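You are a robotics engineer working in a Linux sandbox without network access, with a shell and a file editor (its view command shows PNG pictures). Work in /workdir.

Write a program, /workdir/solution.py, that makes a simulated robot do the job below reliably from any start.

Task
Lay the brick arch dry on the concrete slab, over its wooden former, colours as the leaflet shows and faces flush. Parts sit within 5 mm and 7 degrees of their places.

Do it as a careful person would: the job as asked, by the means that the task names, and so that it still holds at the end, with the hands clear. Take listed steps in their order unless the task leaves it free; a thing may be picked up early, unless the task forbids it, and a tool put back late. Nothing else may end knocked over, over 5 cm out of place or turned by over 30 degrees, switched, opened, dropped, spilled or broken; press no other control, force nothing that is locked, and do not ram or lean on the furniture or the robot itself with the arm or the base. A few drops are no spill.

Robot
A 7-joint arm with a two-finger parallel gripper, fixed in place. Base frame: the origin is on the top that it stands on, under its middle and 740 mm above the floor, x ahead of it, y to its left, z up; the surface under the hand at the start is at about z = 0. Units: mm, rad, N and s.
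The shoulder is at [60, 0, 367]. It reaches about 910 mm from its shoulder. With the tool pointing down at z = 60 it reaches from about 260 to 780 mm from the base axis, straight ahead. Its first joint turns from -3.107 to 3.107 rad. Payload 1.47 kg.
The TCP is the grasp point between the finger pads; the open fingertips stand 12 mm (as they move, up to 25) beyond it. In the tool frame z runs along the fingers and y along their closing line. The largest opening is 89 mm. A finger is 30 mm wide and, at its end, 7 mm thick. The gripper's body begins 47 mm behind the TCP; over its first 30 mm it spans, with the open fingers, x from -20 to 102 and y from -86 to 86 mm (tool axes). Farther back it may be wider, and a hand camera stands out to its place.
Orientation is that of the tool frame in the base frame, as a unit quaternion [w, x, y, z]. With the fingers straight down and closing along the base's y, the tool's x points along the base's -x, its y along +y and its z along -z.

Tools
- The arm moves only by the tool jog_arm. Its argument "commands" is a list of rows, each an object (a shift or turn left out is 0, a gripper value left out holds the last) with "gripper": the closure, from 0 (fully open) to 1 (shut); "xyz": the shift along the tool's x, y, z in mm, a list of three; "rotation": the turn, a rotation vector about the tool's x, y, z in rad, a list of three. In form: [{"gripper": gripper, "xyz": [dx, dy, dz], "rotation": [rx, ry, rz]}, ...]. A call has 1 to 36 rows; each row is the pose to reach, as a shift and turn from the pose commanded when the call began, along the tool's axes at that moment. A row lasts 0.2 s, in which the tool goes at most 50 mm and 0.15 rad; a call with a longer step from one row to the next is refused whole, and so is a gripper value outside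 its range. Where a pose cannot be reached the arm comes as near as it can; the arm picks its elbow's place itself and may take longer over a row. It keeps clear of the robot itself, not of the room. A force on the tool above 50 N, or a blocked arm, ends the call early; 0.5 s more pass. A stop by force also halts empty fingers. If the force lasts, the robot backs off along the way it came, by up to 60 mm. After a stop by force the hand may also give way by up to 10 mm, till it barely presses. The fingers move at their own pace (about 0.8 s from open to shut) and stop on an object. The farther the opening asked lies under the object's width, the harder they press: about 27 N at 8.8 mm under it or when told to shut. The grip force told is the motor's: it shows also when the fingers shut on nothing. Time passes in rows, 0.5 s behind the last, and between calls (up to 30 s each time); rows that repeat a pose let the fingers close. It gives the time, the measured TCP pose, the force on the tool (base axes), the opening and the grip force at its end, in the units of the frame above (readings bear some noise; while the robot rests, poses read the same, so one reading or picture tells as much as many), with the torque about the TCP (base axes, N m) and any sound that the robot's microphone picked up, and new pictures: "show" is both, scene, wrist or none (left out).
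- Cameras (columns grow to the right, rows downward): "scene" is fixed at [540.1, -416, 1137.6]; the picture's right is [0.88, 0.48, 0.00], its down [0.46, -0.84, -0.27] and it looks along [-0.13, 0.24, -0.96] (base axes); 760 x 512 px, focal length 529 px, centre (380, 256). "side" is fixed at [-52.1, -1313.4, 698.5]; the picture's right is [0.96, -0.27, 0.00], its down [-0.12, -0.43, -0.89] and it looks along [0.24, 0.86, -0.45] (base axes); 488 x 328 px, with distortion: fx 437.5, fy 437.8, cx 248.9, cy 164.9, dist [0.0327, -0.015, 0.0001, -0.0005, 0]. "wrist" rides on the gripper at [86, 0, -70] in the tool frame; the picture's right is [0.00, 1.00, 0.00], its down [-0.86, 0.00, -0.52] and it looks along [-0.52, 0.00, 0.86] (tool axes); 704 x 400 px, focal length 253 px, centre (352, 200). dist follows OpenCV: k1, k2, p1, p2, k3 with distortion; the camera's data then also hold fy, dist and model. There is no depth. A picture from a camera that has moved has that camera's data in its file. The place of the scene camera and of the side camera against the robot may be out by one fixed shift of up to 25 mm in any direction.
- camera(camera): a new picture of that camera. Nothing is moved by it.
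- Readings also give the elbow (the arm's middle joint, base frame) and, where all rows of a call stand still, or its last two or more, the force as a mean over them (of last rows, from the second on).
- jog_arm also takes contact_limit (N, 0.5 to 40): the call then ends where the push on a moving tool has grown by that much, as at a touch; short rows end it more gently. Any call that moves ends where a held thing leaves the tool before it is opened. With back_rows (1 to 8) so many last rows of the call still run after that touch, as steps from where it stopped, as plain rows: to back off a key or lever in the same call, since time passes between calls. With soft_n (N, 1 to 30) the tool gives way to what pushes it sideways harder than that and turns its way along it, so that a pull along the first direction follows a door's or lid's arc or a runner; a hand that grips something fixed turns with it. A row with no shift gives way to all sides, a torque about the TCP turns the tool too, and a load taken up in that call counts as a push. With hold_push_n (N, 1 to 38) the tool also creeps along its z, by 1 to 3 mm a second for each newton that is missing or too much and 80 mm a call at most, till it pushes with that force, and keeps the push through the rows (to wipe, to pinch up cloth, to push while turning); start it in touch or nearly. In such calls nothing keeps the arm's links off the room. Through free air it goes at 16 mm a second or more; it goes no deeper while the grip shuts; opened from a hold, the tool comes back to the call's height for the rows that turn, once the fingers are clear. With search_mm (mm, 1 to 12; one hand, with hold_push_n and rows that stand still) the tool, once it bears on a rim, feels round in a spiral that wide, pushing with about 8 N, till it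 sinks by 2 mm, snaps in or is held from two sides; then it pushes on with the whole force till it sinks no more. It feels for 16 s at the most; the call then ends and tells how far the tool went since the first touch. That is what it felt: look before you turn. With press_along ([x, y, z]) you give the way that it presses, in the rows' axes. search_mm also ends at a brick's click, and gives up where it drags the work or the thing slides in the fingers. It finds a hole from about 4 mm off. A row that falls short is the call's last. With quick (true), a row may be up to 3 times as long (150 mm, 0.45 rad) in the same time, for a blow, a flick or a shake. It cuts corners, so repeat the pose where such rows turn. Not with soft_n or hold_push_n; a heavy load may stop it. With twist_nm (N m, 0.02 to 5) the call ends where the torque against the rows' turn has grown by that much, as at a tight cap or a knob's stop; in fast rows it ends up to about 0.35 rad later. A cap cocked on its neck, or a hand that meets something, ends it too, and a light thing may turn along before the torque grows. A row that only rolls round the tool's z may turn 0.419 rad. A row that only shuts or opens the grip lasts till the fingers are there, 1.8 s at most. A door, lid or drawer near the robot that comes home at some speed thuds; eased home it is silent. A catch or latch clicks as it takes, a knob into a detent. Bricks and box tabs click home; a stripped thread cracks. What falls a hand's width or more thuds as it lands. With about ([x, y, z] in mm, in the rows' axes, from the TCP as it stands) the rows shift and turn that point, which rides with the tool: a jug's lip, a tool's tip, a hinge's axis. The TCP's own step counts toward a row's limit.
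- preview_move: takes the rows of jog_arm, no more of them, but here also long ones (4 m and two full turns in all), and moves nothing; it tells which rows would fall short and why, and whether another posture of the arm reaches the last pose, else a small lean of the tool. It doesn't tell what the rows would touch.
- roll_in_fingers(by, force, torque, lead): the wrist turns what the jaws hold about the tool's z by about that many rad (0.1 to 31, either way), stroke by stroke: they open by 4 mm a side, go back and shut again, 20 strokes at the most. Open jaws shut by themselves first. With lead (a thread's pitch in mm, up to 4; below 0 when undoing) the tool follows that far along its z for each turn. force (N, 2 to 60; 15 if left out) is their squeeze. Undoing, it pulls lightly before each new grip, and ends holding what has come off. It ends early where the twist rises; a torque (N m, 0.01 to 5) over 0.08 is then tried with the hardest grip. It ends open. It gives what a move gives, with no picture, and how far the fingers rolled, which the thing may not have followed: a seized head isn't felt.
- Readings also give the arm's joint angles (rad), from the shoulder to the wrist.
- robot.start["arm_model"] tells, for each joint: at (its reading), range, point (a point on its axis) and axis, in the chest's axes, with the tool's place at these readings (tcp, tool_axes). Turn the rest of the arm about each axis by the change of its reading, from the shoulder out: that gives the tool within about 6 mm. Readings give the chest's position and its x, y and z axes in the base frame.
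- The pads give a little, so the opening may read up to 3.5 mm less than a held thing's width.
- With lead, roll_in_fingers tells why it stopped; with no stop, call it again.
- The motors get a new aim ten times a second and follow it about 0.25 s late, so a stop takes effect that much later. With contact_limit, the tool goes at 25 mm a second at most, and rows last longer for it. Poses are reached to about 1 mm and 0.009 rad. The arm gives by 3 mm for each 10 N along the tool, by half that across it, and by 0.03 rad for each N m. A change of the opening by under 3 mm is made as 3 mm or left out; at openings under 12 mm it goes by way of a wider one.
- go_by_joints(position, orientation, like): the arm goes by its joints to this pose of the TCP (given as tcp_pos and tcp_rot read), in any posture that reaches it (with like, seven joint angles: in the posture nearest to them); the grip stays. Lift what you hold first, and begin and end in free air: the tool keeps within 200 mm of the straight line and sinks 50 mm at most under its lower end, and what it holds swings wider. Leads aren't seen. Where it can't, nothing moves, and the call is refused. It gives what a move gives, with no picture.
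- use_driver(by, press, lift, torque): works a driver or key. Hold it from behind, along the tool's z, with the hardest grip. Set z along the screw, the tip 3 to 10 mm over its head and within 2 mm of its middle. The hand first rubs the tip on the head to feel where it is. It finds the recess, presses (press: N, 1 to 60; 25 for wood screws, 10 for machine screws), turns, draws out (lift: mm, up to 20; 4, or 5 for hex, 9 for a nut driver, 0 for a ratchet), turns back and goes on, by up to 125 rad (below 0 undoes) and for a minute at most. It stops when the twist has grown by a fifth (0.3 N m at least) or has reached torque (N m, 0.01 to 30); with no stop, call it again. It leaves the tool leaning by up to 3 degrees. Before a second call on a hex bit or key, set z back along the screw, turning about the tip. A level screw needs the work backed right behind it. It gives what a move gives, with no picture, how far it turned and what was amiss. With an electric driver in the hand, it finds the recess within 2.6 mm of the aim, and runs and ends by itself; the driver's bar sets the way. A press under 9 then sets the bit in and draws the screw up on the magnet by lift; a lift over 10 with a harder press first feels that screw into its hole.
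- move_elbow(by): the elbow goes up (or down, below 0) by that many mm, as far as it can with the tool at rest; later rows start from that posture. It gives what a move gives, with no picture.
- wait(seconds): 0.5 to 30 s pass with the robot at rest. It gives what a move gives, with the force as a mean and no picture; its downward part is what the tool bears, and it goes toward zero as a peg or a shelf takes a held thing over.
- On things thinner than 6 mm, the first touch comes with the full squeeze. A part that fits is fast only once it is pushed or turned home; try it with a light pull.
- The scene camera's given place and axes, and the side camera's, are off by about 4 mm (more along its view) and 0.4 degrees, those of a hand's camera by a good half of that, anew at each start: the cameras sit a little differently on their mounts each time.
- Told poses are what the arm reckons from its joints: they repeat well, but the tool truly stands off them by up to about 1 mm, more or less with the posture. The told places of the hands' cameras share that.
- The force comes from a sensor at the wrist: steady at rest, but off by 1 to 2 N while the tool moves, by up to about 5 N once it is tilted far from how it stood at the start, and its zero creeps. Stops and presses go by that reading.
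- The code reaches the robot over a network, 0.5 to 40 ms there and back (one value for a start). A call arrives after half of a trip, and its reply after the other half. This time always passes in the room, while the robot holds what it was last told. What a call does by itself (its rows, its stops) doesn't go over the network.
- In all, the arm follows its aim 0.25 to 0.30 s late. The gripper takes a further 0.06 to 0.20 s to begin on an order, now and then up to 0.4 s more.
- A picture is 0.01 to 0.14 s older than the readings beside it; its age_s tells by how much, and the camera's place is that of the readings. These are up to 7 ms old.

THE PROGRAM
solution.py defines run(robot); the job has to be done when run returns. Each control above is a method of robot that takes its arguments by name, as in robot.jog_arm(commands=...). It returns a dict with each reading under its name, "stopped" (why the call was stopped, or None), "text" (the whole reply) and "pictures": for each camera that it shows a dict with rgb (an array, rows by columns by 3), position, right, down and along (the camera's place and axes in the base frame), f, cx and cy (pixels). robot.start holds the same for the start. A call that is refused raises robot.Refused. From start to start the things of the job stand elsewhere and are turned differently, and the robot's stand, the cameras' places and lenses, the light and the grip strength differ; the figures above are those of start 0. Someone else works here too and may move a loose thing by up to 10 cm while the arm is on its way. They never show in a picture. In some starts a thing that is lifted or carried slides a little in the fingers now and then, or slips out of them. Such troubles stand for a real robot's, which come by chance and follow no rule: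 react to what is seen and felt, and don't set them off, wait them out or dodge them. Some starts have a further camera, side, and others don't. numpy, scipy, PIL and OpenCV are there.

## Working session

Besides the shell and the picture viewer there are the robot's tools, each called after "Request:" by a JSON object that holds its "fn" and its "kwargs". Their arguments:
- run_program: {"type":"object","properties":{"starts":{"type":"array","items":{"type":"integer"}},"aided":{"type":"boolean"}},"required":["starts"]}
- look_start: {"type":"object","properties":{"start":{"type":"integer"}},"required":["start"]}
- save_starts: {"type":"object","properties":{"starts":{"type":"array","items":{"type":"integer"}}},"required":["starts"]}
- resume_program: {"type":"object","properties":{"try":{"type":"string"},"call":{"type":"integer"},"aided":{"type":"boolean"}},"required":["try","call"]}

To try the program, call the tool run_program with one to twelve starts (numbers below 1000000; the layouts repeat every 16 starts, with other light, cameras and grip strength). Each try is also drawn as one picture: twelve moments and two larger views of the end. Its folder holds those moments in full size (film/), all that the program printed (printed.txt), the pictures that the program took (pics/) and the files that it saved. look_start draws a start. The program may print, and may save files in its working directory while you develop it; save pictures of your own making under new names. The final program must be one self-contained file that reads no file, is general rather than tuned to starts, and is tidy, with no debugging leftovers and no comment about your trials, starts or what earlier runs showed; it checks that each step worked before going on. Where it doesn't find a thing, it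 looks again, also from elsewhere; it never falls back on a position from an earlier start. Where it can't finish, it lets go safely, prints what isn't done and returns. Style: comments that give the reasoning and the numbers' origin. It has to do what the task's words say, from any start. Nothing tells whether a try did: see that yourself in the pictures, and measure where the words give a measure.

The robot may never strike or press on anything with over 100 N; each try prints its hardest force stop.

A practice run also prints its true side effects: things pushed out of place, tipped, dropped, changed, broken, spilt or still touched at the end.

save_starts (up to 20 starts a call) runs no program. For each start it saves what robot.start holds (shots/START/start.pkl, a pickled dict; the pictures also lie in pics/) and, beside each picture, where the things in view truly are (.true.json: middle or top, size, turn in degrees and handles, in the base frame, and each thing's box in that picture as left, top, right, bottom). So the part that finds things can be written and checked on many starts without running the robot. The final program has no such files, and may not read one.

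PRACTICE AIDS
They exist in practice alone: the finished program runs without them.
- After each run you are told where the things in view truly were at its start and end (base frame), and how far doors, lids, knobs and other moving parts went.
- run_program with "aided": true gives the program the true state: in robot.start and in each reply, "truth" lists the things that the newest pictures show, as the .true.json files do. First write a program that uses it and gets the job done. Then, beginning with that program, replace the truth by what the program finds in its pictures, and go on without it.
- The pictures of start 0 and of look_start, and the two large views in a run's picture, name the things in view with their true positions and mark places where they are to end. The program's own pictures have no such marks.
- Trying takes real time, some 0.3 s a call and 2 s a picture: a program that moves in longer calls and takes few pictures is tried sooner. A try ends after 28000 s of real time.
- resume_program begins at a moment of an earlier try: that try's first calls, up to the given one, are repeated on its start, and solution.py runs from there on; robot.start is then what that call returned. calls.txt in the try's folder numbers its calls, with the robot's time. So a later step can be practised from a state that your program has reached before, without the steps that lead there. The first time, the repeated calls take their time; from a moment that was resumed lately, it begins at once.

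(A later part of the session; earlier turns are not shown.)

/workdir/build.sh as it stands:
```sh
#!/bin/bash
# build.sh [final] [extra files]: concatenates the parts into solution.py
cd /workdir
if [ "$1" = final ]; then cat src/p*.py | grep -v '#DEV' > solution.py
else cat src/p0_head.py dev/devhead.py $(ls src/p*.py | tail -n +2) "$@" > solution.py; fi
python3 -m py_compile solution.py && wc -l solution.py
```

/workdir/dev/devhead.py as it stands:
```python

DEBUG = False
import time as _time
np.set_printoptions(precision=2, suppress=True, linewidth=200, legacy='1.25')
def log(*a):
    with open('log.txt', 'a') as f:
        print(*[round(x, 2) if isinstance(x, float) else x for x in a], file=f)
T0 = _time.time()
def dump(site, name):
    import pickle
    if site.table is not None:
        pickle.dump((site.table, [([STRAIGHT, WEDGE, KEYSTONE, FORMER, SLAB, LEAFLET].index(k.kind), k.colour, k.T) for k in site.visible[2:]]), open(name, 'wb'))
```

Request:
{"fn": "run_program", "kwargs": {"starts": [1533,1515,1611,1612,1613,1614,1615,1696,1697,1698,1699,1700]}}

```text
start 1533: the program ran to its end; ended at 927 s after 684 calls; force stops 0; side effects: none; picture: runs/041_start1533/film.png
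truly, at the start (base frame, mm): wooden former middle [390.0, -156.0, 87.0], turned -139.0 degrees; red straight brick middle [514.0, -156.0, 15.0], turned 127.0 degrees; red straight brick middle [412.0, 162.0, 15.0], turned 94.0 degrees; beige straight brick middle [448.0, -244.0, 15.0], turned 176.0 degrees; beige straight brick middle [613.0, -31.0, 15.0], turned 88.0 degrees; red straight brick middle [101.0, -417.0, 15.0], turned 127.0 degrees; red straight brick middle [762.0, 407.0, 15.0], turned -73.0 degrees; beige wedge brick middle [210.0, -113.0, 20.0], turned 69.0 degrees; beige wedge brick middle [641.0, 95.0, 20.0], turned 66.0 degrees; red wedge brick middle [146.0, -263.0, 20.0], turned 61.0 degrees; red wedge brick middle [705.0, 331.0, 20.0], turned 43.0 degrees; beige wedge brick middle [307.0, -340.0, 33.0], turned 79.0 degrees; beige wedge brick middle [503.0, 210.0, 33.0], turned 89.0 degrees; red wedge brick middle [533.0, 310.0, 33.0], turned 118.0 degrees; red wedge brick middle [670.0, 212.0, 33.0], turned -80.0 degrees; grey keystone middle [775.0, 199.0, 42.0], turned -136.0 degrees
truly, at the end (base frame, mm): wooden former middle [435.0, 4.0, 109.0], turned -135.0 degrees; red straight brick middle [348.0, -82.0, 37.0], turned 45.0 degrees; red straight brick middle [350.0, -80.0, 97.0], turned 45.0 degrees; beige straight brick middle [349.0, -82.0, 67.0], turned 45.0 degrees; beige straight brick middle [521.0, 89.0, 67.0], turned 45.0 degrees; red straight brick middle [521.0, 90.0, 37.0], turned -135.0 degrees; red straight brick middle [521.0, 90.0, 97.0], turned 46.0 degrees; beige wedge brick middle [489.0, 59.0, 202.0], turned 45.0 degrees; beige wedge brick middle [352.0, -79.0, 132.0], turned -135.0 degrees; red wedge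 brick middle [363.0, -69.0, 170.0], turned 45.0 degrees; red wedge brick middle [508.0, 77.0, 170.0], turned 45.0 degrees; beige wedge brick middle [381.0, -50.0, 202.0], turned -135.0 degrees; beige wedge brick middle [518.0, 88.0, 132.0], turned -135.0 degrees; red wedge brick middle [464.0, 34.0, 222.0], turned -135.0 degrees; red wedge brick middle [406.0, -25.0, 222.0], turned -135.0 degrees; grey keystone middle [434.0, 3.0, 239.0], turned 45.0 degrees
The beige wedge brick has slipped out of the fingers.
The beige wedge brick is taken off the slab.
The red straight brick has slipped out of the fingers.
The arch is laid.

start 1515: the program ran to its end; ended at 1129 s after 845 calls; force stops 0; side effects: none; picture: runs/041_start1515/film.png
truly, at the start (base frame, mm): wooden former middle [222.0, -183.0, 87.0], turned -81.0 degrees; red straight brick middle [513.0, 408.0, 15.0], turned 77.0 degrees; red straight brick middle [443.0, 237.0, 15.0], turned 169.0 degrees; beige straight brick middle [494.0, -197.0, 15.0], turned -64.0 degrees; beige straight brick middle [401.0, 366.0, 15.0], turned 179.0 degrees; red straight brick middle [399.0, -67.0, 15.0], turned 15.0 degrees; red straight brick middle [486.0, 535.0, 15.0], turned -135.0 degrees; beige wedge brick middle [308.0, -66.0, 20.0], turned 82.0 degrees; beige wedge brick middle [380.0, 494.0, 20.0], turned 75.0 degrees; red wedge brick middle [351.0, -167.0, 20.0], turned 68.0 degrees; red wedge brick middle [323.0, 630.0, 20.0], turned 56.0 degrees; beige wedge brick middle [518.0, -32.0, 33.0], turned 13.0 degrees; beige wedge brick middle [249.0, 464.0, 33.0], turned 70.0 degrees; red wedge brick middle [150.0, 485.0, 33.0], turned 57.0 degrees; red wedge brick middle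 [205.0, 687.0, 33.0], turned -68.0 degrees; grey keystone middle [153.0, 269.0, 42.0], turned 128.0 degrees
truly, at the end (base frame, mm): wooden former middle [305.0, 210.0, 109.0], turned 90.0 degrees; red straight brick middle [305.0, 332.0, 97.0], turned 90.0 degrees; red straight brick middle [305.0, 332.0, 37.0], turned -90.0 degrees; beige straight brick middle [305.0, 91.0, 67.0], turned -90.0 degrees; beige straight brick middle [305.0, 331.0, 67.0], turned -90.0 degrees; red straight brick middle [305.0, 90.0, 37.0], turned 90.0 degrees; red straight brick middle [305.0, 89.0, 97.0], turned -90.0 degrees; beige wedge brick middle [305.0, 93.0, 132.0], turned 90.0 degrees; beige wedge brick middle [305.0, 328.0, 132.0], turned 90.0 degrees; red wedge brick middle [306.0, 107.0, 170.0], turned 90.0 degrees; red wedge brick middle [305.0, 313.0, 170.0], turned 90.0 degrees; beige wedge brick middle [305.0, 134.0, 202.0], turned -90.0 degrees; beige wedge brick middle [305.0, 287.0, 202.0], turned -90.0 degrees; red wedge brick middle [305.0, 251.0, 223.0], turned -90.0 degrees; red wedge brick middle [305.0, 170.0, 223.0], turned -90.0 degrees; grey keystone middle [305.0, 211.0, 239.0], turned 90.0 degrees
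The beige straight brick has slipped out of the fingers.
The beige wedge brick is taken off the slab.
The red straight brick is taken off the slab.
The beige wedge brick is taken off the slab.
The red straight brick is taken off the slab.
The red straight brick has slipped out of the fingers.
A grasp has come to nothing.
The red wedge brick is no longer where it was on the table.
The arch is laid.

start 1611: the program ran to its end; ended at 681 s after 505 calls; force stops 0; side effects: none; picture: runs/041_start1611/film.png
truly, at the start (base frame, mm): wooden former middle [222.0, -183.0, 87.0], turned -81.0 degrees; red straight brick middle [513.0, 408.0, 15.0], turned 77.0 degrees; red straight brick middle [443.0, 237.0, 15.0], turned 169.0 degrees; beige straight brick middle [494.0, -197.0, 15.0], turned -64.0 degrees; beige straight brick middle [401.0, 366.0, 15.0], turned 179.0 degrees; red straight brick middle [399.0, -67.0, 15.0], turned 15.0 degrees; red straight brick middle [486.0, 535.0, 15.0], turned -135.0 degrees; beige wedge brick middle [308.0, -66.0, 20.0], turned 82.0 degrees; beige wedge brick middle [380.0, 494.0, 20.0], turned 75.0 degrees; red wedge brick middle [351.0, -167.0, 20.0], turned 68.0 degrees; red wedge brick middle [323.0, 630.0, 20.0], turned 56.0 degrees; beige wedge brick middle [518.0, -32.0, 33.0], turned 13.0 degrees; beige wedge brick middle [249.0, 464.0, 33.0], turned 70.0 degrees; red wedge brick middle [150.0, 485.0, 33.0], turned 57.0 degrees; red wedge brick middle [205.0, 687.0, 33.0], turned -68.0 degrees; grey keystone middle [153.0, 269.0, 42.0], turned 128.0 degrees
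truly, at the end (base frame, mm): wooden former middle [305.0, 210.0, 109.0], turned 90.0 degrees; red straight brick middle [306.0, 332.0, 97.0], turned -90.0 degrees; red straight brick middle [305.0, 331.0, 37.0], turned -90.0 degrees; beige straight brick middle [305.0, 87.0, 67.0], turned -90.0 degrees; beige straight brick middle [305.0, 332.0, 67.0], turned -90.0 degrees; red straight brick middle [306.0, 87.0, 37.0], turned 90.0 degrees; red straight brick middle [306.0, 88.0, 97.0], turned 90.0 degrees; beige wedge brick middle [306.0, 92.0, 132.0], turned 90.0 degrees; beige wedge brick middle [305.0, 327.0, 132.0], turned 90.0 degrees; red wedge brick middle [306.0, 108.0, 170.0], turned 90.0 degrees; red wedge brick middle [306.0, 313.0, 171.0], turned 90.0 degrees; beige wedge brick middle [306.0, 134.0, 202.0], turned 90.0 degrees; beige wedge brick middle [305.0, 287.0, 202.0], turned -90.0 degrees; red wedge brick middle [306.0, 251.0, 223.0], turned -89.0 degrees; red wedge brick middle [306.0, 169.0, 222.0], turned 90.0 degrees; grey keystone middle [306.0, 211.0, 239.0], turned 91.0 degrees
The arch is laid.

start 1612: the program ran to its end; ended at 766 s after 581 calls; force stops 0; side effects: none; picture: runs/041_start1612/film.png
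truly, at the start (base frame, mm): wooden former middle [163.0, -233.0, 87.0], turned -75.0 degrees; red straight brick middle [485.0, 44.0, 15.0], turned 78.0 degrees; red straight brick middle [469.0, 186.0, 15.0], turned -139.0 degrees; beige straight brick middle [487.0, -88.0, 15.0], turned -95.0 degrees; beige straight brick middle [439.0, 391.0, 15.0], turned 115.0 degrees; red straight brick middle [432.0, -337.0, 15.0], turned -98.0 degrees; red straight brick middle [491.0, 572.0, 15.0], turned -82.0 degrees; beige wedge brick middle [361.0, -177.0, 20.0], turned 101.0 degrees; beige wedge brick middle [268.0, 338.0, 20.0], turned 87.0 degrees; red wedge brick middle [282.0, -288.0, 20.0], turned 63.0 degrees; red wedge brick middle [354.0, 496.0, 20.0], turned 91.0 degrees; beige wedge brick middle [486.0, -195.0, 33.0], turned 40.0 degrees; beige wedge brick middle [331.0, 650.0, 33.0], turned 30.0 degrees; red wedge brick middle [172.0, 512.0, 33.0], turned -166.0 degrees; red wedge brick middle [202.0, 651.0, 33.0], turned -123.0 degrees; grey keystone middle [186.0, 379.0, 42.0], turned -27.0 degrees
truly, at the end (base frame, mm): wooden former middle [305.0, 111.0, 109.0], turned -90.0 degrees; red straight brick middle [304.0, -10.0, 37.0], turned 90.0 degrees; red straight brick middle [304.0, 232.0, 37.0], turned 90.0 degrees; beige straight brick middle [305.0, -12.0, 67.0], turned 90.0 degrees; beige straight brick middle [304.0, 232.0, 67.0], turned 90.0 degrees; red straight brick middle [305.0, -11.0, 97.0], turned 90.0 degrees; red straight brick middle [305.0, 231.0, 97.0], turned 90.0 degrees; beige wedge brick middle [304.0, 227.0, 132.0], turned -90.0 degrees; beige wedge brick middle [304.0, 34.0, 202.0], turned -90.0 degrees; red wedge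 brick middle [305.0, 8.0, 170.0], turned 90.0 degrees; red wedge brick middle [304.0, 213.0, 171.0], turned 90.0 degrees; beige wedge brick middle [305.0, -7.0, 132.0], turned -90.0 degrees; beige wedge brick middle [304.0, 187.0, 202.0], turned 90.0 degrees; red wedge brick middle [304.0, 151.0, 223.0], turned 90.0 degrees; red wedge brick middle [305.0, 69.0, 222.0], turned 90.0 degrees; grey keystone middle [305.0, 111.0, 239.0], turned 90.0 degrees
The red straight brick has slipped out of the fingers.
The red straight brick is no longer where it was on the table.
The red straight brick is no longer where it was on the table.
The grey keystone has slipped out of the fingers.
The arch is laid.

start 1613: the program ran to its end; ended at 826 s after 599 calls; force stops 0; side effects: none; picture: runs/041_start1613/film.png
truly, at the start (base frame, mm): wooden former middle [390.0, -156.0, 87.0], turned -139.0 degrees; red straight brick middle [514.0, -156.0, 15.0], turned 127.0 degrees; red straight brick middle [412.0, 162.0, 15.0], turned 94.0 degrees; beige straight brick middle [448.0, -244.0, 15.0], turned 176.0 degrees; beige straight brick middle [613.0, -31.0, 15.0], turned 88.0 degrees; red straight brick middle [101.0, -417.0, 15.0], turned 127.0 degrees; red straight brick middle [762.0, 407.0, 15.0], turned -73.0 degrees; beige wedge brick middle [210.0, -113.0, 20.0], turned 69.0 degrees; beige wedge brick middle [641.0, 95.0, 20.0], turned 66.0 degrees; red wedge brick middle [146.0, -263.0, 20.0], turned 61.0 degrees; red wedge brick middle [705.0, 331.0, 20.0], turned 43.0 degrees; beige wedge brick middle [307.0, -340.0, 33.0], turned 79.0 degrees; beige wedge brick middle [503.0, 210.0, 33.0], turned 89.0 degrees; red wedge brick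 middle [533.0, 310.0, 33.0], turned 118.0 degrees; red wedge brick middle [670.0, 212.0, 33.0], turned -80.0 degrees; grey keystone middle [775.0, 199.0, 42.0], turned -136.0 degrees
truly, at the end (base frame, mm): wooden former middle [435.0, 4.0, 109.0], turned -135.0 degrees; red straight brick middle [350.0, -82.0, 37.0], turned 45.0 degrees; red straight brick middle [349.0, -82.0, 97.0], turned 45.0 degrees; beige straight brick middle [349.0, -82.0, 67.0], turned -135.0 degrees; beige straight brick middle [522.0, 89.0, 67.0], turned 45.0 degrees; red straight brick middle [521.0, 89.0, 37.0], turned -135.0 degrees; red straight brick middle [521.0, 89.0, 97.0], turned 45.0 degrees; beige wedge brick middle [351.0, -80.0, 132.0], turned 45.0 degrees; beige wedge brick middle [518.0, 86.0, 132.0], turned 45.0 degrees; red wedge brick middle [363.0, -69.0, 170.0], turned 45.0 degrees; red wedge brick middle [508.0, 76.0, 171.0], turned 45.0 degrees; beige wedge brick middle [382.0, -51.0, 202.0], turned -135.0 degrees; beige wedge brick middle [489.0, 58.0, 202.0], turned -135.0 degrees; red wedge brick middle [465.0, 32.0, 222.0], turned -135.0 degrees; red wedge brick middle [407.0, -25.0, 223.0], turned -135.0 degrees; grey keystone middle [435.0, 3.0, 239.0], turned 45.0 degrees
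The beige straight brick has slipped out of the fingers.
The beige straight brick has slipped out of the fingers.
A grasp has come to nothing.
The red straight brick is no longer where it was on the table.
The arch is laid.

start 1614: the program ran to its end; ended at 705 s after 532 calls; force stops 0; side effects: none; picture: runs/041_start1614/film.png
truly, at the start (base frame, mm): wooden former middle [411.0, -91.0, 87.0], turned -89.0 degrees; red straight brick middle [491.0, 260.0, 15.0], turned 152.0 degrees; red straight brick middle [164.0, 251.0, 15.0], turned 170.0 degrees; beige straight brick middle [401.0, 96.0, 15.0], turned 98.0 degrees; beige straight brick middle [490.0, 140.0, 15.0], turned -63.0 degrees; red straight brick middle [463.0, -287.0, 15.0], turned 62.0 degrees; red straight brick middle [474.0, 370.0, 15.0], turned -19.0 degrees; beige wedge brick middle [263.0, -17.0, 20.0], turned 59.0 degrees; beige wedge brick middle [383.0, 433.0, 20.0], turned 73.0 degrees; red wedge brick middle [234.0, -209.0, 20.0], turned 58.0 degrees; red wedge brick middle [406.0, 618.0, 20.0], turned 89.0 degrees; beige wedge brick middle [500.0, -113.0, 33.0], turned 111.0 degrees; beige wedge brick middle [476.0, 502.0, 33.0], turned 30.0 degrees; red wedge brick middle [138.0, 344.0, 33.0], turned 21.0 degrees; red wedge brick middle [276.0, 496.0, 33.0], turned 102.0 degrees; grey keystone middle [168.0, 713.0, 42.0], turned 143.0 degrees
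truly, at the end (base frame, mm): wooden former middle [305.0, 210.0, 109.0], turned -90.0 degrees; red straight brick middle [306.0, 332.0, 97.0], turned 90.0 degrees; red straight brick middle [305.0, 89.0, 97.0], turned 90.0 degrees; beige straight brick middle [306.0, 89.0, 67.0], turned 90.0 degrees; beige straight brick middle [306.0, 331.0, 67.0], turned 90.0 degrees; red straight brick middle [306.0, 89.0, 37.0], turned 90.0 degrees; red straight brick middle [306.0, 332.0, 37.0], turned -90.0 degrees; beige wedge brick middle [305.0, 93.0, 132.0], turned 90.0 degrees; beige wedge brick middle [306.0, 328.0, 132.0], turned 90.0 degrees; red wedge brick middle [306.0, 108.0, 170.0], turned 90.0 degrees; red wedge brick middle [306.0, 313.0, 170.0], turned 90.0 degrees; beige wedge brick middle [307.0, 134.0, 202.0], turned -90.0 degrees; beige wedge brick middle [306.0, 287.0, 202.0], turned 90.0 degrees; red wedge brick middle [306.0, 251.0, 223.0], turned 90.0 degrees; red wedge brick middle [307.0, 169.0, 222.0], turned 90.0 degrees; grey keystone middle [306.0, 209.0, 239.0], turned -90.0 degrees
A grasp has come to nothing.
The red straight brick is no longer where it was on the table.
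The arch is laid.

start 1615: the program ran to its end; ended at 1024 s after 752 calls; force stops 0; side effects: none; picture: runs/041_start1615/film.png
truly, at the start (base frame, mm): wooden former middle [150.0, -479.0, 87.0], turned 26.0 degrees; red straight brick middle [405.0, -174.0, 15.0], turned -78.0 degrees; red straight brick middle [528.0, -161.0, 15.0], turned -82.0 degrees; beige straight brick middle [310.0, -303.0, 15.0], turned -56.0 degrees; beige straight brick middle [611.0, -32.0, 15.0], turned -2.0 degrees; red straight brick middle [273.0, -391.0, 15.0], turned 28.0 degrees; red straight brick middle [664.0, 58.0, 15.0], turned -47.0 degrees; beige wedge brick middle [136.0, -236.0, 20.0], turned 74.0 degrees; beige wedge brick middle [571.0, 128.0, 20.0], turned 27.0 degrees; red wedge brick middle [118.0, -369.0, 20.0], turned 45.0 degrees; red wedge brick middle [714.0, 170.0, 20.0], turned 73.0 degrees; beige wedge brick middle [-57.0, -287.0, 33.0], turned -75.0 degrees; beige wedge brick middle [716.0, -14.0, 33.0], turned -41.0 degrees; red wedge brick middle [474.0, 233.0, 33.0], turned -98.0 degrees; red wedge brick middle [804.0, 145.0, 33.0], turned 47.0 degrees; grey keystone middle [616.0, 270.0, 42.0], turned 10.0 degrees
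truly, at the end (base frame, mm): wooden former middle [364.0, -67.0, 109.0], turned -135.0 degrees; red straight brick middle [278.0, -153.0, 37.0], turned -135.0 degrees; red straight brick middle [449.0, 20.0, 97.0], turned -135.0 degrees; beige straight brick middle [277.0, -153.0, 67.0], turned -135.0 degrees; beige straight brick middle [450.0, 19.0, 67.0], turned 45.0 degrees; red straight brick middle [277.0, -153.0, 97.0], turned -135.0 degrees; red straight brick middle [450.0, 20.0, 37.0], turned -135.0 degrees; beige wedge brick middle [281.0, -151.0, 132.0], turned 45.0 degrees; beige wedge brick middle [447.0, 17.0, 132.0], turned 45.0 degrees; red wedge brick middle [291.0, -140.0, 170.0], turned 45.0 degrees; red wedge brick middle [334.0, -96.0, 222.0], turned 45.0 degrees; beige wedge brick middle [309.0, -121.0, 202.0], turned 45.0 degrees; beige wedge brick middle [418.0, -12.0, 202.0], turned 45.0 degrees; red wedge brick middle [437.0, 6.0, 170.0], turned 45.0 degrees; red wedge brick middle [393.0, -38.0, 222.0], turned 45.0 degrees; grey keystone middle [364.0, -67.0, 239.0], turned 45.0 degrees
A grasp has come to nothing.
The red straight brick is no longer where it was on the table.
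The beige wedge brick has slipped out of the fingers.
The grey keystone is no longer where it was on the table.
The grey keystone is taken off the slab.
The red wedge brick is taken off the slab.
The arch is laid.

start 1696: the program ran to its end; ended at 654 s after 481 calls; force stops 0; side effects: none; picture: runs/041_start1696/film.png
truly, at the start (base frame, mm): wooden former middle [22.0, -223.0, 87.0], turned 28.0 degrees; red straight brick middle [421.0, -181.0, 15.0], turned 173.0 degrees; red straight brick middle [549.0, -134.0, 15.0], turned -86.0 degrees; beige straight brick middle [252.0, -405.0, 15.0], turned -64.0 degrees; beige straight brick middle [625.0, -41.0, 15.0], turned 117.0 degrees; red straight brick middle [145.0, -539.0, 15.0], turned 143.0 degrees; red straight brick middle [689.0, 100.0, 15.0], turned 25.0 degrees; beige wedge brick middle [286.0, -284.0, 20.0], turned 14.0 degrees; beige wedge brick middle [585.0, 115.0, 20.0], turned 42.0 degrees; red wedge brick middle [171.0, -319.0, 20.0], turned 50.0 degrees; red wedge brick middle [644.0, 210.0, 20.0], turned 34.0 degrees; beige wedge brick middle [-45.0, -370.0, 33.0], turned -78.0 degrees; beige wedge brick middle [586.0, 306.0, 33.0], turned 108.0 degrees; red wedge brick middle [339.0, 93.0, 33.0], turned 160.0 degrees; red wedge brick middle [408.0, 173.0, 33.0], turned -48.0 degrees; grey keystone middle [512.0, 153.0, 42.0], turned 148.0 degrees
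truly, at the end (base frame, mm): wooden former middle [365.0, -67.0, 109.0], turned -135.0 degrees; red straight brick middle [278.0, -153.0, 37.0], turned 45.0 degrees; red straight brick middle [451.0, 19.0, 37.0], turned 45.0 degrees; beige straight brick middle [278.0, -152.0, 67.0], turned -135.0 degrees; beige straight brick middle [451.0, 19.0, 67.0], turned -135.0 degrees; red straight brick middle [278.0, -153.0, 97.0], turned -135.0 degrees; red straight brick middle [450.0, 19.0, 97.0], turned -135.0 degrees; beige wedge brick middle [283.0, -150.0, 132.0], turned 45.0 degrees; beige wedge brick middle [447.0, 16.0, 132.0], turned 45.0 degrees; red wedge brick middle [293.0, -140.0, 171.0], turned 45.0 degrees; red wedge brick middle [437.0, 6.0, 171.0], turned 45.0 degrees; beige wedge brick middle [311.0, -121.0, 202.0], turned -135.0 degrees; beige wedge brick middle [419.0, -13.0, 202.0], turned -135.0 degrees; red wedge brick middle [337.0, -97.0, 222.0], turned 45.0 degrees; red wedge brick middle [394.0, -38.0, 222.0], turned 45.0 degrees; grey keystone middle [365.0, -68.0, 239.0], turned 45.0 degrees
The arch is laid.

start 1697: the program ran to its end; ended at 624 s after 472 calls; force stops 0; side effects: none; picture: runs/041_start1697/film.png
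truly, at the start (base frame, mm): wooden former middle [197.0, -271.0, 87.0], turned 84.0 degrees; red straight brick middle [510.0, 138.0, 15.0], turned -74.0 degrees; red straight brick middle [419.0, 160.0, 15.0], turned -62.0 degrees; beige straight brick middle [458.0, 23.0, 15.0], turned 64.0 degrees; beige straight brick middle [477.0, 393.0, 15.0], turned -82.0 degrees; red straight brick middle [462.0, -167.0, 15.0], turned -68.0 degrees; red straight brick middle [438.0, 256.0, 15.0], turned -33.0 degrees; beige wedge brick middle [315.0, -133.0, 20.0], turned 85.0 degrees; beige wedge brick middle [299.0, 403.0, 20.0], turned 73.0 degrees; red wedge brick middle [302.0, -262.0, 20.0], turned 106.0 degrees; red wedge brick middle [297.0, 510.0, 20.0], turned 57.0 degrees; beige wedge brick middle [476.0, -291.0, 33.0], turned -60.0 degrees; beige wedge brick middle [393.0, 477.0, 33.0], turned 148.0 degrees; red wedge brick middle [197.0, 511.0, 33.0], turned 25.0 degrees; red wedge brick middle [177.0, 424.0, 33.0], turned 84.0 degrees; grey keystone middle [170.0, 337.0, 42.0], turned 73.0 degrees
truly, at the end (base frame, mm): wooden former middle [305.0, 110.0, 109.0], turned 90.0 degrees; red straight brick middle [306.0, -12.0, 97.0], turned -90.0 degrees; red straight brick middle [306.0, 231.0, 37.0], turned 90.0 degrees; beige straight brick middle [306.0, -11.0, 67.0], turned -90.0 degrees; beige straight brick middle [305.0, 231.0, 67.0], turned -90.0 degrees; red straight brick middle [306.0, -11.0, 37.0], turned 90.0 degrees; red straight brick middle [305.0, 232.0, 97.0], turned 90.0 degrees; beige wedge brick middle [306.0, -7.0, 132.0], turned 90.0 degrees; beige wedge brick middle [305.0, 227.0, 132.0], turned 90.0 degrees; red wedge brick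 middle [305.0, 7.0, 170.0], turned 90.0 degrees; red wedge brick middle [306.0, 213.0, 171.0], turned 90.0 degrees; beige wedge brick middle [306.0, 33.0, 202.0], turned 90.0 degrees; beige wedge brick middle [306.0, 186.0, 202.0], turned -90.0 degrees; red wedge brick middle [307.0, 151.0, 222.0], turned 91.0 degrees; red wedge brick middle [306.0, 69.0, 223.0], turned 90.0 degrees; grey keystone middle [306.0, 109.0, 239.0], turned -90.0 degrees
The arch is laid.

start 1698: the program ran to its end; ended at 748 s after 549 calls; force stops 0; side effects: none; picture: runs/041_start1698/film.png
truly, at the start (base frame, mm): wooden former middle [75.0, -212.0, 87.0], turned -24.0 degrees; red straight brick middle [490.0, 121.0, 15.0], turned -125.0 degrees; red straight brick middle [487.0, 217.0, 15.0], turned -83.0 degrees; beige straight brick middle [491.0, 18.0, 15.0], turned 9.0 degrees; beige straight brick middle [449.0, 325.0, 15.0], turned 105.0 degrees; red straight brick middle [410.0, -100.0, 15.0], turned 153.0 degrees; red straight brick middle [423.0, 420.0, 15.0], turned 108.0 degrees; beige wedge brick middle [220.0, -115.0, 20.0], turned 79.0 degrees; beige wedge brick middle [272.0, 406.0, 20.0], turned 110.0 degrees; red wedge brick middle [320.0, -173.0, 20.0], turned 76.0 degrees; red wedge brick middle [269.0, 534.0, 20.0], turned 58.0 degrees; beige wedge brick middle [402.0, -215.0, 33.0], turned 90.0 degrees; beige wedge brick middle [392.0, 228.0, 33.0], turned -23.0 degrees; red wedge brick middle [177.0, 350.0, 33.0], turned -165.0 degrees; red wedge brick middle [268.0, 714.0, 33.0], turned -152.0 degrees; grey keystone middle [440.0, 601.0, 42.0], turned 54.0 degrees
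truly, at the end (base frame, mm): wooden former middle [306.0, 160.0, 109.0], turned -90.0 degrees; red straight brick middle [306.0, 40.0, 37.0], turned -90.0 degrees; red straight brick middle [305.0, 282.0, 97.0], turned 90.0 degrees; beige straight brick middle [306.0, 39.0, 67.0], turned -90.0 degrees; beige straight brick middle [306.0, 282.0, 67.0], turned 90.0 degrees; red straight brick middle [306.0, 40.0, 97.0], turned 90.0 degrees; red straight brick middle [305.0, 281.0, 37.0], turned 90.0 degrees; beige wedge brick middle [306.0, 84.0, 202.0], turned 90.0 degrees; beige wedge brick middle [305.0, 277.0, 132.0], turned 90.0 degrees; red wedge brick middle [307.0, 58.0, 170.0], turned 90.0 degrees; red wedge brick middle [305.0, 264.0, 171.0], turned 90.0 degrees; beige wedge brick middle [306.0, 43.0, 132.0], turned -90.0 degrees; beige wedge brick middle [306.0, 237.0, 202.0], turned -90.0 degrees; red wedge brick middle [305.0, 201.0, 223.0], turned -90.0 degrees; red wedge brick middle [307.0, 119.0, 222.0], turned 90.0 degrees; grey keystone middle [305.0, 161.0, 239.0], turned 90.0 degrees
The red straight brick has slipped out of the fingers.
The beige wedge brick has slipped out of the fingers.
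The arch is laid.

start 1699: the program ran to its end; ended at 698 s after 488 calls; force stops 0; side effects: none; picture: runs/041_start1699/film.png
truly, at the start (base frame, mm): wooden former middle [163.0, -195.0, 87.0], turned 40.0 degrees; red straight brick middle [445.0, -152.0, 15.0], turned -48.0 degrees; red straight brick middle [509.0, -49.0, 15.0], turned -141.0 degrees; beige straight brick middle [433.0, -270.0, 15.0], turned 156.0 degrees; beige straight brick middle [650.0, 54.0, 15.0], turned 151.0 degrees; red straight brick middle [298.0, -279.0, 15.0], turned -135.0 degrees; red straight brick middle [615.0, -103.0, 15.0], turned 47.0 degrees; beige wedge brick middle [258.0, -204.0, 20.0], turned 43.0 degrees; beige wedge brick middle [564.0, 215.0, 20.0], turned 78.0 degrees; red wedge brick middle [201.0, -329.0, 20.0], turned 30.0 degrees; red wedge brick middle [674.0, 260.0, 20.0], turned 37.0 degrees; beige wedge brick middle [280.0, -409.0, 33.0], turned -19.0 degrees; beige wedge brick middle [797.0, 203.0, 33.0], turned 48.0 degrees; red wedge brick middle [330.0, 119.0, 33.0], turned -55.0 degrees; red wedge brick middle [384.0, 195.0, 33.0], turned 142.0 degrees; grey keystone middle [793.0, 87.0, 42.0], turned -114.0 degrees
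truly, at the end (base frame, mm): wooden former middle [435.0, 4.0, 109.0], turned 45.0 degrees; red straight brick middle [350.0, -80.0, 37.0], turned -135.0 degrees; red straight brick middle [350.0, -81.0, 97.0], turned 45.0 degrees; beige straight brick middle [350.0, -81.0, 67.0], turned -135.0 degrees; beige straight brick middle [520.0, 90.0, 67.0], turned 45.0 degrees; red straight brick middle [521.0, 90.0, 97.0], turned -135.0 degrees; red straight brick middle [521.0, 90.0, 37.0], turned -135.0 degrees; beige wedge brick middle [352.0, -79.0, 132.0], turned 45.0 degrees; beige wedge brick middle [518.0, 87.0, 132.0], turned 45.0 degrees; red wedge brick middle [363.0, -68.0, 170.0], turned 45.0 degrees; red wedge brick middle [508.0, 77.0, 171.0], turned 45.0 degrees; beige wedge brick middle [382.0, -50.0, 202.0], turned -135.0 degrees; beige wedge brick middle [489.0, 58.0, 202.0], turned 45.0 degrees; red wedge brick middle [464.0, 33.0, 222.0], turned 45.0 degrees; red wedge brick middle [407.0, -25.0, 223.0], turned -134.0 degrees; grey keystone middle [436.0, 4.0, 239.0], turned 45.0 degrees
The arch is laid.

start 1700: the program ran to its end; ended at 732 s after 530 calls; force stops 0; side effects: none; picture: runs/041_start1700/film.png
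truly, at the start (base frame, mm): wooden former middle [211.0, -198.0, 50.0], turned 43.0 degrees; red straight brick middle [575.0, -74.0, 15.0], turned 51.0 degrees; red straight brick middle [430.0, -204.0, 15.0], turned 103.0 degrees; beige straight brick middle [312.0, 64.0, 15.0], turned 45.0 degrees; beige straight brick middle [697.0, -11.0, 15.0], turned 131.0 degrees; red straight brick middle [196.0, -366.0, 15.0], turned -148.0 degrees; red straight brick middle [758.0, 70.0, 15.0], turned -2.0 degrees; beige wedge brick middle [304.0, -231.0, 20.0], turned 57.0 degrees; beige wedge brick middle [587.0, 222.0, 20.0], turned 50.0 degrees; red wedge brick middle [143.0, -305.0, 20.0], turned 48.0 degrees; red wedge brick middle [688.0, 334.0, 20.0], turned 60.0 degrees; beige wedge brick middle [260.0, -446.0, 33.0], turned 172.0 degrees; beige wedge brick middle [695.0, 150.0, 33.0], turned 12.0 degrees; red wedge brick middle [529.0, 306.0, 33.0], turned -148.0 degrees; red wedge brick middle [318.0, 177.0, 33.0], turned 176.0 degrees; grey keystone middle [696.0, 468.0, 42.0], turned -47.0 degrees
truly, at the end (base frame, mm): wooden former middle [435.0, 4.0, 109.0], turned -135.0 degrees; red straight brick middle [520.0, 90.0, 97.0], turned -135.0 degrees; red straight brick middle [349.0, -81.0, 37.0], turned 45.0 degrees; beige straight brick middle [349.0, -81.0, 67.0], turned -135.0 degrees; beige straight brick middle [520.0, 90.0, 67.0], turned -135.0 degrees; red straight brick middle [349.0, -82.0, 97.0], turned -136.0 degrees; red straight brick middle [520.0, 90.0, 37.0], turned -135.0 degrees; beige wedge brick middle [352.0, -78.0, 132.0], turned 45.0 degrees; beige wedge brick middle [517.0, 87.0, 132.0], turned 45.0 degrees; red wedge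 brick middle [362.0, -68.0, 171.0], turned 45.0 degrees; red wedge brick middle [406.0, -25.0, 223.0], turned -135.0 degrees; beige wedge brick middle [381.0, -50.0, 202.0], turned 45.0 degrees; beige wedge brick middle [489.0, 58.0, 202.0], turned 45.0 degrees; red wedge brick middle [463.0, 33.0, 223.0], turned 44.0 degrees; red wedge brick middle [507.0, 77.0, 171.0], turned -135.0 degrees; grey keystone middle [434.0, 4.0, 239.0], turned 45.0 degrees
The arch is laid.
```

```bash
cd /workdir; for r in runs/041_*; do echo "$r $(grep -a '^slab2' $r/log.txt | cut -c1-100 | tr -s ' ') minmatch $(grep -a 'refit.*True' $r/log.txt | sed -E 's/.*match ([0-9.]+) .*/\1/' | sort -n | head -3 | tr '\n' ' ')"; done; python3 dev/summ.py '041_*' | cut -c1-220 | head -70
```

```text
runs/041_start1515 slab2 [306.12 210.44 21.2 ] [-0. -0. 1.57] mount [ 2.64 0.05 -5.61] [-0.98 1.16 -2.97] [0.7, minmatch 0.94 0.95 0.95 
runs/041_start1533 slab2 [435.5 4.19 21.25] [ 0. -0. -2.35] mount [ 0.53 1.52 -4.49] [ 1.39 -2.16 -2.42] [0.2, minmatch 0.78 0.88 0.91 
runs/041_start1611 slab2 [305.81 208.97 21.39] [ 0. -0. 1.57] mount [ 1.49 -0.27 -1.72] [ 3.45 1.2 -3.17] [0.8, minmatch 0.89 0.92 0.94 
runs/041_start1612 slab2 [304.69 110.43 21.06] [0. 0. 1.57] mount [-0.77 1.37 -4.19] [-1.76 0.4 -2.47] [0.6, -0 minmatch   refit red straight brick [477.26 221.45  15.01] moved [-1.5   7.77  0.18] 16.9 match -0.6 True 0.11 0.89 
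runs/041_start1613 slab2 [435.59 3.44 21.34] [ 0. -0. -2.36] mount [-1.43 -2.31 -7.17] [-0.32 -0.35 3.1 ] [0.6, minmatch 0.78 0.85 0.94 
runs/041_start1614 slab2 [305.46 210.39 21.5 ] [ 0. -0. 1.57] mount [ 1.42 -0.74 -1.54] [-1.78 3.95 0.22] [0.6, minmatch 0.88 0.89 0.94 
runs/041_start1615 slab2 [363.35 -67.32 21.72] [-0. 0. 0.79] mount [ 1.5 -2.22 -1.08] [-1.58 -2.19 -4.11] [1.2, minmatch 0.94 0.95 0.96 
runs/041_start1696 slab2 [364.88 -66.49 21.7 ] [ 0. 0. -2.35] mount [1.59 0.28 4.08] [0.48 0.93 3.09] [0.6, 0.1,  minmatch 0.89 0.89 0.95 
runs/041_start1697 slab2 [305.96 109.88 21.45] [ 0. -0. -1.57] mount [ 0.18 -1.33 -1.4 ] [-0.55 4.28 -3.6 ] [0.7, minmatch 0.93 0.95 0.96 
runs/041_start1698 slab2 [305.53 159.62 21.62] [-0. -0. 1.57] mount [-0.49 -0.83 0.6 ] [ 2.23 0.55 -1.5 ] [1.2, minmatch 0.93 0.93 0.94 
runs/041_start1699 slab2 [435.4 4.31 21.57] [-0. -0. 0.79] mount [0.91 0.42 1.01] [-0.23 -0.37 3.24] [0.9, -0 minmatch 0.93 0.94 0.95 
runs/041_start1700 slab2 [434.69 4.25 21.5 ] [ 0. -0. 0.78] mount [-1.27 -1.3 -2.73] [-4.78 -3.11 -1.04] [-0.3 minmatch 0.95 0.95 0.95 
041_start1515 moves 28 real 1290 worst (2.5, 1.2) 3@224:NO 3@245:found16 3@245:ARCH 8@426:slide(41mm,8d,m0.75) 8@429:slide(6mm,8d,m0.96) 8@442:doubt 8@460:ARCH 7@494:aside 7@513:ARCH 7@530:slide(2mm,5d,m0.97) 7@543:aside
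041_start1533 moves 22 real 1096 worst (3.3, 3.8) 0@116:NO 0@135:found16 0@135:ARCH 0@169:aside 0@190:ARCH 6@431:slide(4mm,2d,m0.94) 6@442:aside 6@458:NO 6@477:found16 6@477:ARCH 8@566:cannot 8@594:aside 8@619:slide(4mm,
041_start1611 moves 17 real 828 worst (1.6, 1.5) 15@631:aside 15@681:ARCH 2
041_start1612 moves 21 real 910 worst (1.8, 0.8) 0@128:slide(3mm,0d,m0.94) 1@171:found16 1@171:ARCH 1@179:found16 1@185:found16 8@438:slide(5mm,0d,m0.95) 12@586:aside 15@723:found16 15@723:ARCH 15@766:ARCH 10
041_start1613 moves 21 real 969 worst (2.0, 2.5) 0@129:aside 3@278:found16 3@321:found16 5@394:MISHAP 5@398:gone 5@398:found15 5@410:found16 6@472:slide(3mm,1d,m0.93) 6@483:aside 13@733:slide(5mm,0d,m0.94) 14@764:slide(4
041_start1614 moves 19 real 863 worst (2.3, 1.7) 2@174:MISHAP 2@177:gone 2@177:found16 4@275:aside 6@379:aside 15@705:ARCH 6
041_start1615 moves 23 real 1135 worst (2.4, 3.2) -@68:found15 1@167:MISHAP 1@171:gone 1@171:found15 1@195:found16 7@406:NO 7@430:found16 7@430:ARCH 11@588:slide(3mm,0d,m0.97) 12@622:slide(4mm,1d,m0.97) 13@646:gone 13@64
041_start1696 moves 16 real 814 worst (1.8, 1.7) 0@109:REFUSED 15@654:ARCH 2
041_start1697 moves 16 real 746 worst (2.2, 1.2) 15@624:ARCH 1
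041_start1698 moves 19 real 882 worst (2.1, 1.7) 2@204:found16 8@436:found16 11@551:slide(5mm,3d,m0.96) 12@595:aside 15@748:ARCH 5
041_start1699 moves 17 real 849 worst (1.9, 1.6) 6@338:aside 15@698:ARCH 2
041_start1700 moves 18 real 873 worst (1.8, 1.5) 2@197:aside 5@320:slid 5@324:MISLED 14@638:aside 15@732:ARCH 5
```

```bash
cd /workdir && for n in 1515 1615; do echo "== $n"; grep -a -E '^MOVE|DROPPED|ARCH|doubt|gone|MISHAP|outcome [bsd][ll r]|cannot|LAID' runs/041_start$n/log.txt | tr -s ' ' | cut -c1-150 | awk '/DROPPED|ARCH|doubt|gone|MISHAP|outcome|cannot/{f=3} f>0{print; f--}' | head -50; done
```

```text
== 1515
 DROPPED [395.32 366.88 135.49]
 ARCH [[1.7, 0.3], [0.8, 0.9], [2.2, 0.3], [125.8, 75.7], [348.7, 25.6], [59.9, 0.9], [58.1, 0.3], [216.2, 15.4], [195.5, 8.4], [268.7, 67.9], [318.0,
MOVE 3 beige straight brick [412.88 373.46 14.92] -> [306.24 330.72 66.25] cost 0.79 w 50.0 lean 10 10 real 1427.53
 LAID [(3, array([ 0.07, 0.17, -0.38]), 0.9)]
 doubt red straight brick [305.72 90.39 96.49] [0. 0. 0.67 0. ]
 LAID [(8, array([ 0.3 , -0.64, -0.13]), 0.4)]
 ARCH [[1.7, 0.3], [0.8, 0.9], [2.5, 0.4], [0.4, 0.9], [1.1, 0.7], [0.7, 0.7], [11.8, 2.9], [0.4, 0.9], [0.7, 0.4], [268.7, 67.9], [318.0, 29.6], [82.
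MOVE 7 beige wedge brick [306.46 91.44 132.04] -> [ 480.37 -240.4 20.93] cost 0.38 w 50.0 lean 1 0 real 1614.15
 LAID []
 ARCH [[1.7, 0.3], [0.8, 0.9], [2.5, 0.4], [0.4, 0.9], [1.1, 0.7], [0.7, 0.7], [11.8, 2.9], [0.4, 0.9], [265.0, 106.2], [268.7, 67.9], [318.0, 29.6], 
MOVE 7 red straight brick [302.99 101.54 95.09] -> [430.37 -90.4 15. ] cost 0.96 w 50.0 lean 3 0 real 1659.72
 LAID []
 ARCH [[1.7, 0.3], [0.8, 0.9], [2.5, 0.4], [0.4, 0.9], [1.1, 0.7], [3.3, 0.7], [58.1, 0.4], [14.2, 1.0], [265.0, 106.2], [268.7, 67.9], [318.0, 29.6],
MOVE 6 beige wedge brick [306.28 343.85 132.4 ] -> [430.37 559.6 20.93] cost 0.31 w 50.0 lean 1 0 real 1715.68
 LAID []
 ARCH [[1.7, 0.3], [0.8, 0.9], [2.5, 0.4], [0.4, 0.9], [1.1, 0.7], [9.6, 0.5], [58.1, 0.4], [176.0, 82.1], [265.0, 106.2], [268.7, 67.9], [318.0, 29.6
MOVE 5 red straight brick [306.31 340.3 96.46] -> [480.37 334.6 15. ] cost 0.77 w 50.0 lean 1 0 real 1765.63
 LAID []
 ARCH [[1.7, 0.3], [0.8, 0.9], [2.5, 0.4], [0.4, 0.9], [1.1, 0.7], [59.9, 0.9], [58.1, 0.4], [176.0, 82.1], [265.0, 106.2], [268.7, 67.9], [318.0, 29.
MOVE 5 red straight brick [481.3 334.85 15. ] -> [306.2 330.7 96.25] cost 0.77 w 50.0 lean 0 0 real 1816.1
 DROPPED [480.36 336.43 133.76]
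 ARCH [[1.7, 0.3], [0.8, 0.9], [2.5, 0.4], [0.4, 0.9], [1.1, 0.7], [59.9, 0.9], [58.1, 0.4], [176.0, 82.1], [265.0, 106.2], [268.7, 67.9], [318.0, 29.
MOVE 5 red straight brick [506.03 340.85 14.92] -> [306.2 330.7 96.25] cost 0.79 w 50.0 lean 0 0 real 1850.68
 LAID [(5, array([ 1.05, -0.59, 0.51]), 0.6)]
 MISHAP None
 gone red wedge brick [206.57 687.24 35.86] [0.96 0. 0. 0. ]
MOVE 14 red wedge brick [191.95 595.85 36.09] -> [305.81 168.93 224.97] cost 0.43 w 50.0 lean 10 10 real 2204.33
 LAID [(14, array([ 0.68, -0.02, 1.7 ]), 0.7)]
 ARCH [[1.7, 0.3], [0.8, 0.9], [2.5, 0.4], [0.4, 0.9], [1.1, 0.7], [1.3, 0.6], [1.0, 1.2], [0.6, 0.7], [0.5, 0.7], [0.6, 0.3], [1.6, 1.1], [0.9, 0.5],
== 1615
 MISHAP None
 gone red straight brick [ 526.99 -161.4 14.85] [0.95 0. 0. 0. ]
MOVE 1 red straight brick [664.55 57.8 14.55] -> [448.44 17.74 36.58] cost 1.34 w 50.0 lean 10 10 real 1368.99
 LAID [(1, array([ 0.53, 0.51, -0.19]), 0.8)]
 DROPPED [574.94 129.99 138.62]
 ARCH [[0.7, 0.1], [0.8, 0.8], [2.1, 0.5], [0.3, 1.1], [1.7, 0.6], [2.6, 0.4], [0.9, 0.5], [202.6, 48.4], [203.5, 29.0], [266.2, 69.5], [327.2, 20.1],
MOVE 7 beige wedge brick [582.87 118.58 20.83] -> [447.72 17.13 132.61] cost 0.28 w 50.0 lean 0 0 real 1564.02
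 LAID [(7, array([ 0.18, 0.14, -0.04]), 0.5)]
 gone grey keystone [616.04 270.13 46.3 ] [0.23 0.68 0. 0. ]
 LAID [(13, array([ 0.68, 0.01, -1.15]), 0.3)]
MOVE 14 red wedge brick [715.04 172.5 20.54] -> [682.46 126.59 20.93] cost 1.26 w 50.0 lean 0 0 real 1831.05
 ARCH [[0.7, 0.1], [0.8, 0.8], [2.1, 0.5], [0.3, 1.1], [1.7, 0.6], [0.9, 0.5], [5.2, 3.0], [0.2, 0.5], [1.2, 0.6], [0.3, 0.5], [0.5, 0.5], [0.9, 0.4],
MOVE 10 grey keystone [363.55 -66.31 243.29] -> [607.46 201.59 46.54] cost 0.27 w 50.0 lean 0 0 real 1964.22
 LAID []
 ARCH [[0.7, 0.1], [0.8, 0.8], [2.1, 0.5], [0.3, 1.1], [1.7, 0.6], [0.9, 0.5], [5.2, 3.0], [0.2, 0.5], [1.2, 0.6], [0.3, 0.5], [0.5, 0.5], [0.9, 0.4],
MOVE 10 red wedge brick [333.67 -97.54 225.23] -> [ 157.46 -373.41 36.09] cost 0.4 w 50.0 lean 10 10 real 2021.27
 LAID []
 ARCH [[0.7, 0.1], [0.8, 0.8], [2.1, 0.5], [0.3, 1.1], [1.7, 0.6], [0.9, 0.5], [2.4, 3.2], [0.2, 0.5], [1.2, 0.6], [0.3, 0.5], [0.5, 0.5], [0.9, 0.4],
MOVE 14 red wedge brick [ 156.79 -373.7 35.79] -> [334.11 -96.34 225.55] cost 0.37 w 50.0 lean 10 10 real 2084.02
 LAID [(14, array([-1.2 , 0.58, -1.07]), 0.4)]
 ARCH [[0.7, 0.1], [0.8, 0.8], [2.1, 0.5], [0.3, 1.1], [1.7, 0.6], [0.9, 0.5], [2.4, 3.2], [0.2, 0.5], [1.2, 0.6], [0.3, 0.5], [0.5, 0.5], [0.9, 0.4],
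```

```bash
cd /workdir && ./build.sh final && awk 'length>100' solution.py; python3 dev/unused.py; grep -n -i -E 'DEV|log\(|dump\(|pickle|open\(|truth|debug|start[0-9]' solution.py | head; cp solution.py v/final_042.py; rm -rf v/src_042; cp -r src v/src_042; diff v/final_039.py solution.py
```

```text
2304 solution.py
unused def run
405:    red, green, blue = np.moveaxis(np.log(smooth + 6), 2, 0)
1417:    def is_open(foot, up):
1433:                elif angles is not None and is_clear(angles) and (not is_end or is_open(foot, up)):
274,276c274,279
< def wedge_kind(name, length):
<     """A wedge: z runs from its narrow end to its wide one, y through the arch."""
<     narrow, wide = np.tan(HALF_WEDGE) * (INNER_RADIUS + np.array([0, length])) - 0.1
---
> def wedge_kind(name, length, slimmer):
>     """A wedge: z runs from its narrow end to its wide one, y through the arch.
> 
>     slimmer is how far, in pictures, each flank falls short of the ideal shape at the wide end.
>     """
>     narrow, wide = np.tan(HALF_WEDGE) * (INNER_RADIUS + np.array([0, length])) - (0.1, slimmer)
321,322c324,325
< WEDGE = wedge_kind("wedge brick", WEDGE_LENGTH)
< KEYSTONE = wedge_kind("keystone", KEY_LENGTH)
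---
> WEDGE = wedge_kind("wedge brick", WEDGE_LENGTH, 0.1)
> KEYSTONE = wedge_kind("keystone", KEY_LENGTH, 0.6)
1628c1631
<         """Find the leaflet and the slab, fit the camera's mount to the slab, find the parts."""
---
>         """Find the leaflet, the slab and the parts, and fit the camera's mount to them."""
1653a1657,1663
>         # From the slab alone, a camera that sits 3 mm high can hardly be told from a slab that
>         # lies 3 mm low. The parts that rest on the table, at z = 0, settle which it is.
>         flat = [part for part in self.parts if self.settled(part)]
>         for part in flat:
>             part.T = part.settled().T
>         self.correction = calibrate(views, [slab, *flat], self.visible, self.correction)
>         self.seats = arch_seats(slab.T)
```

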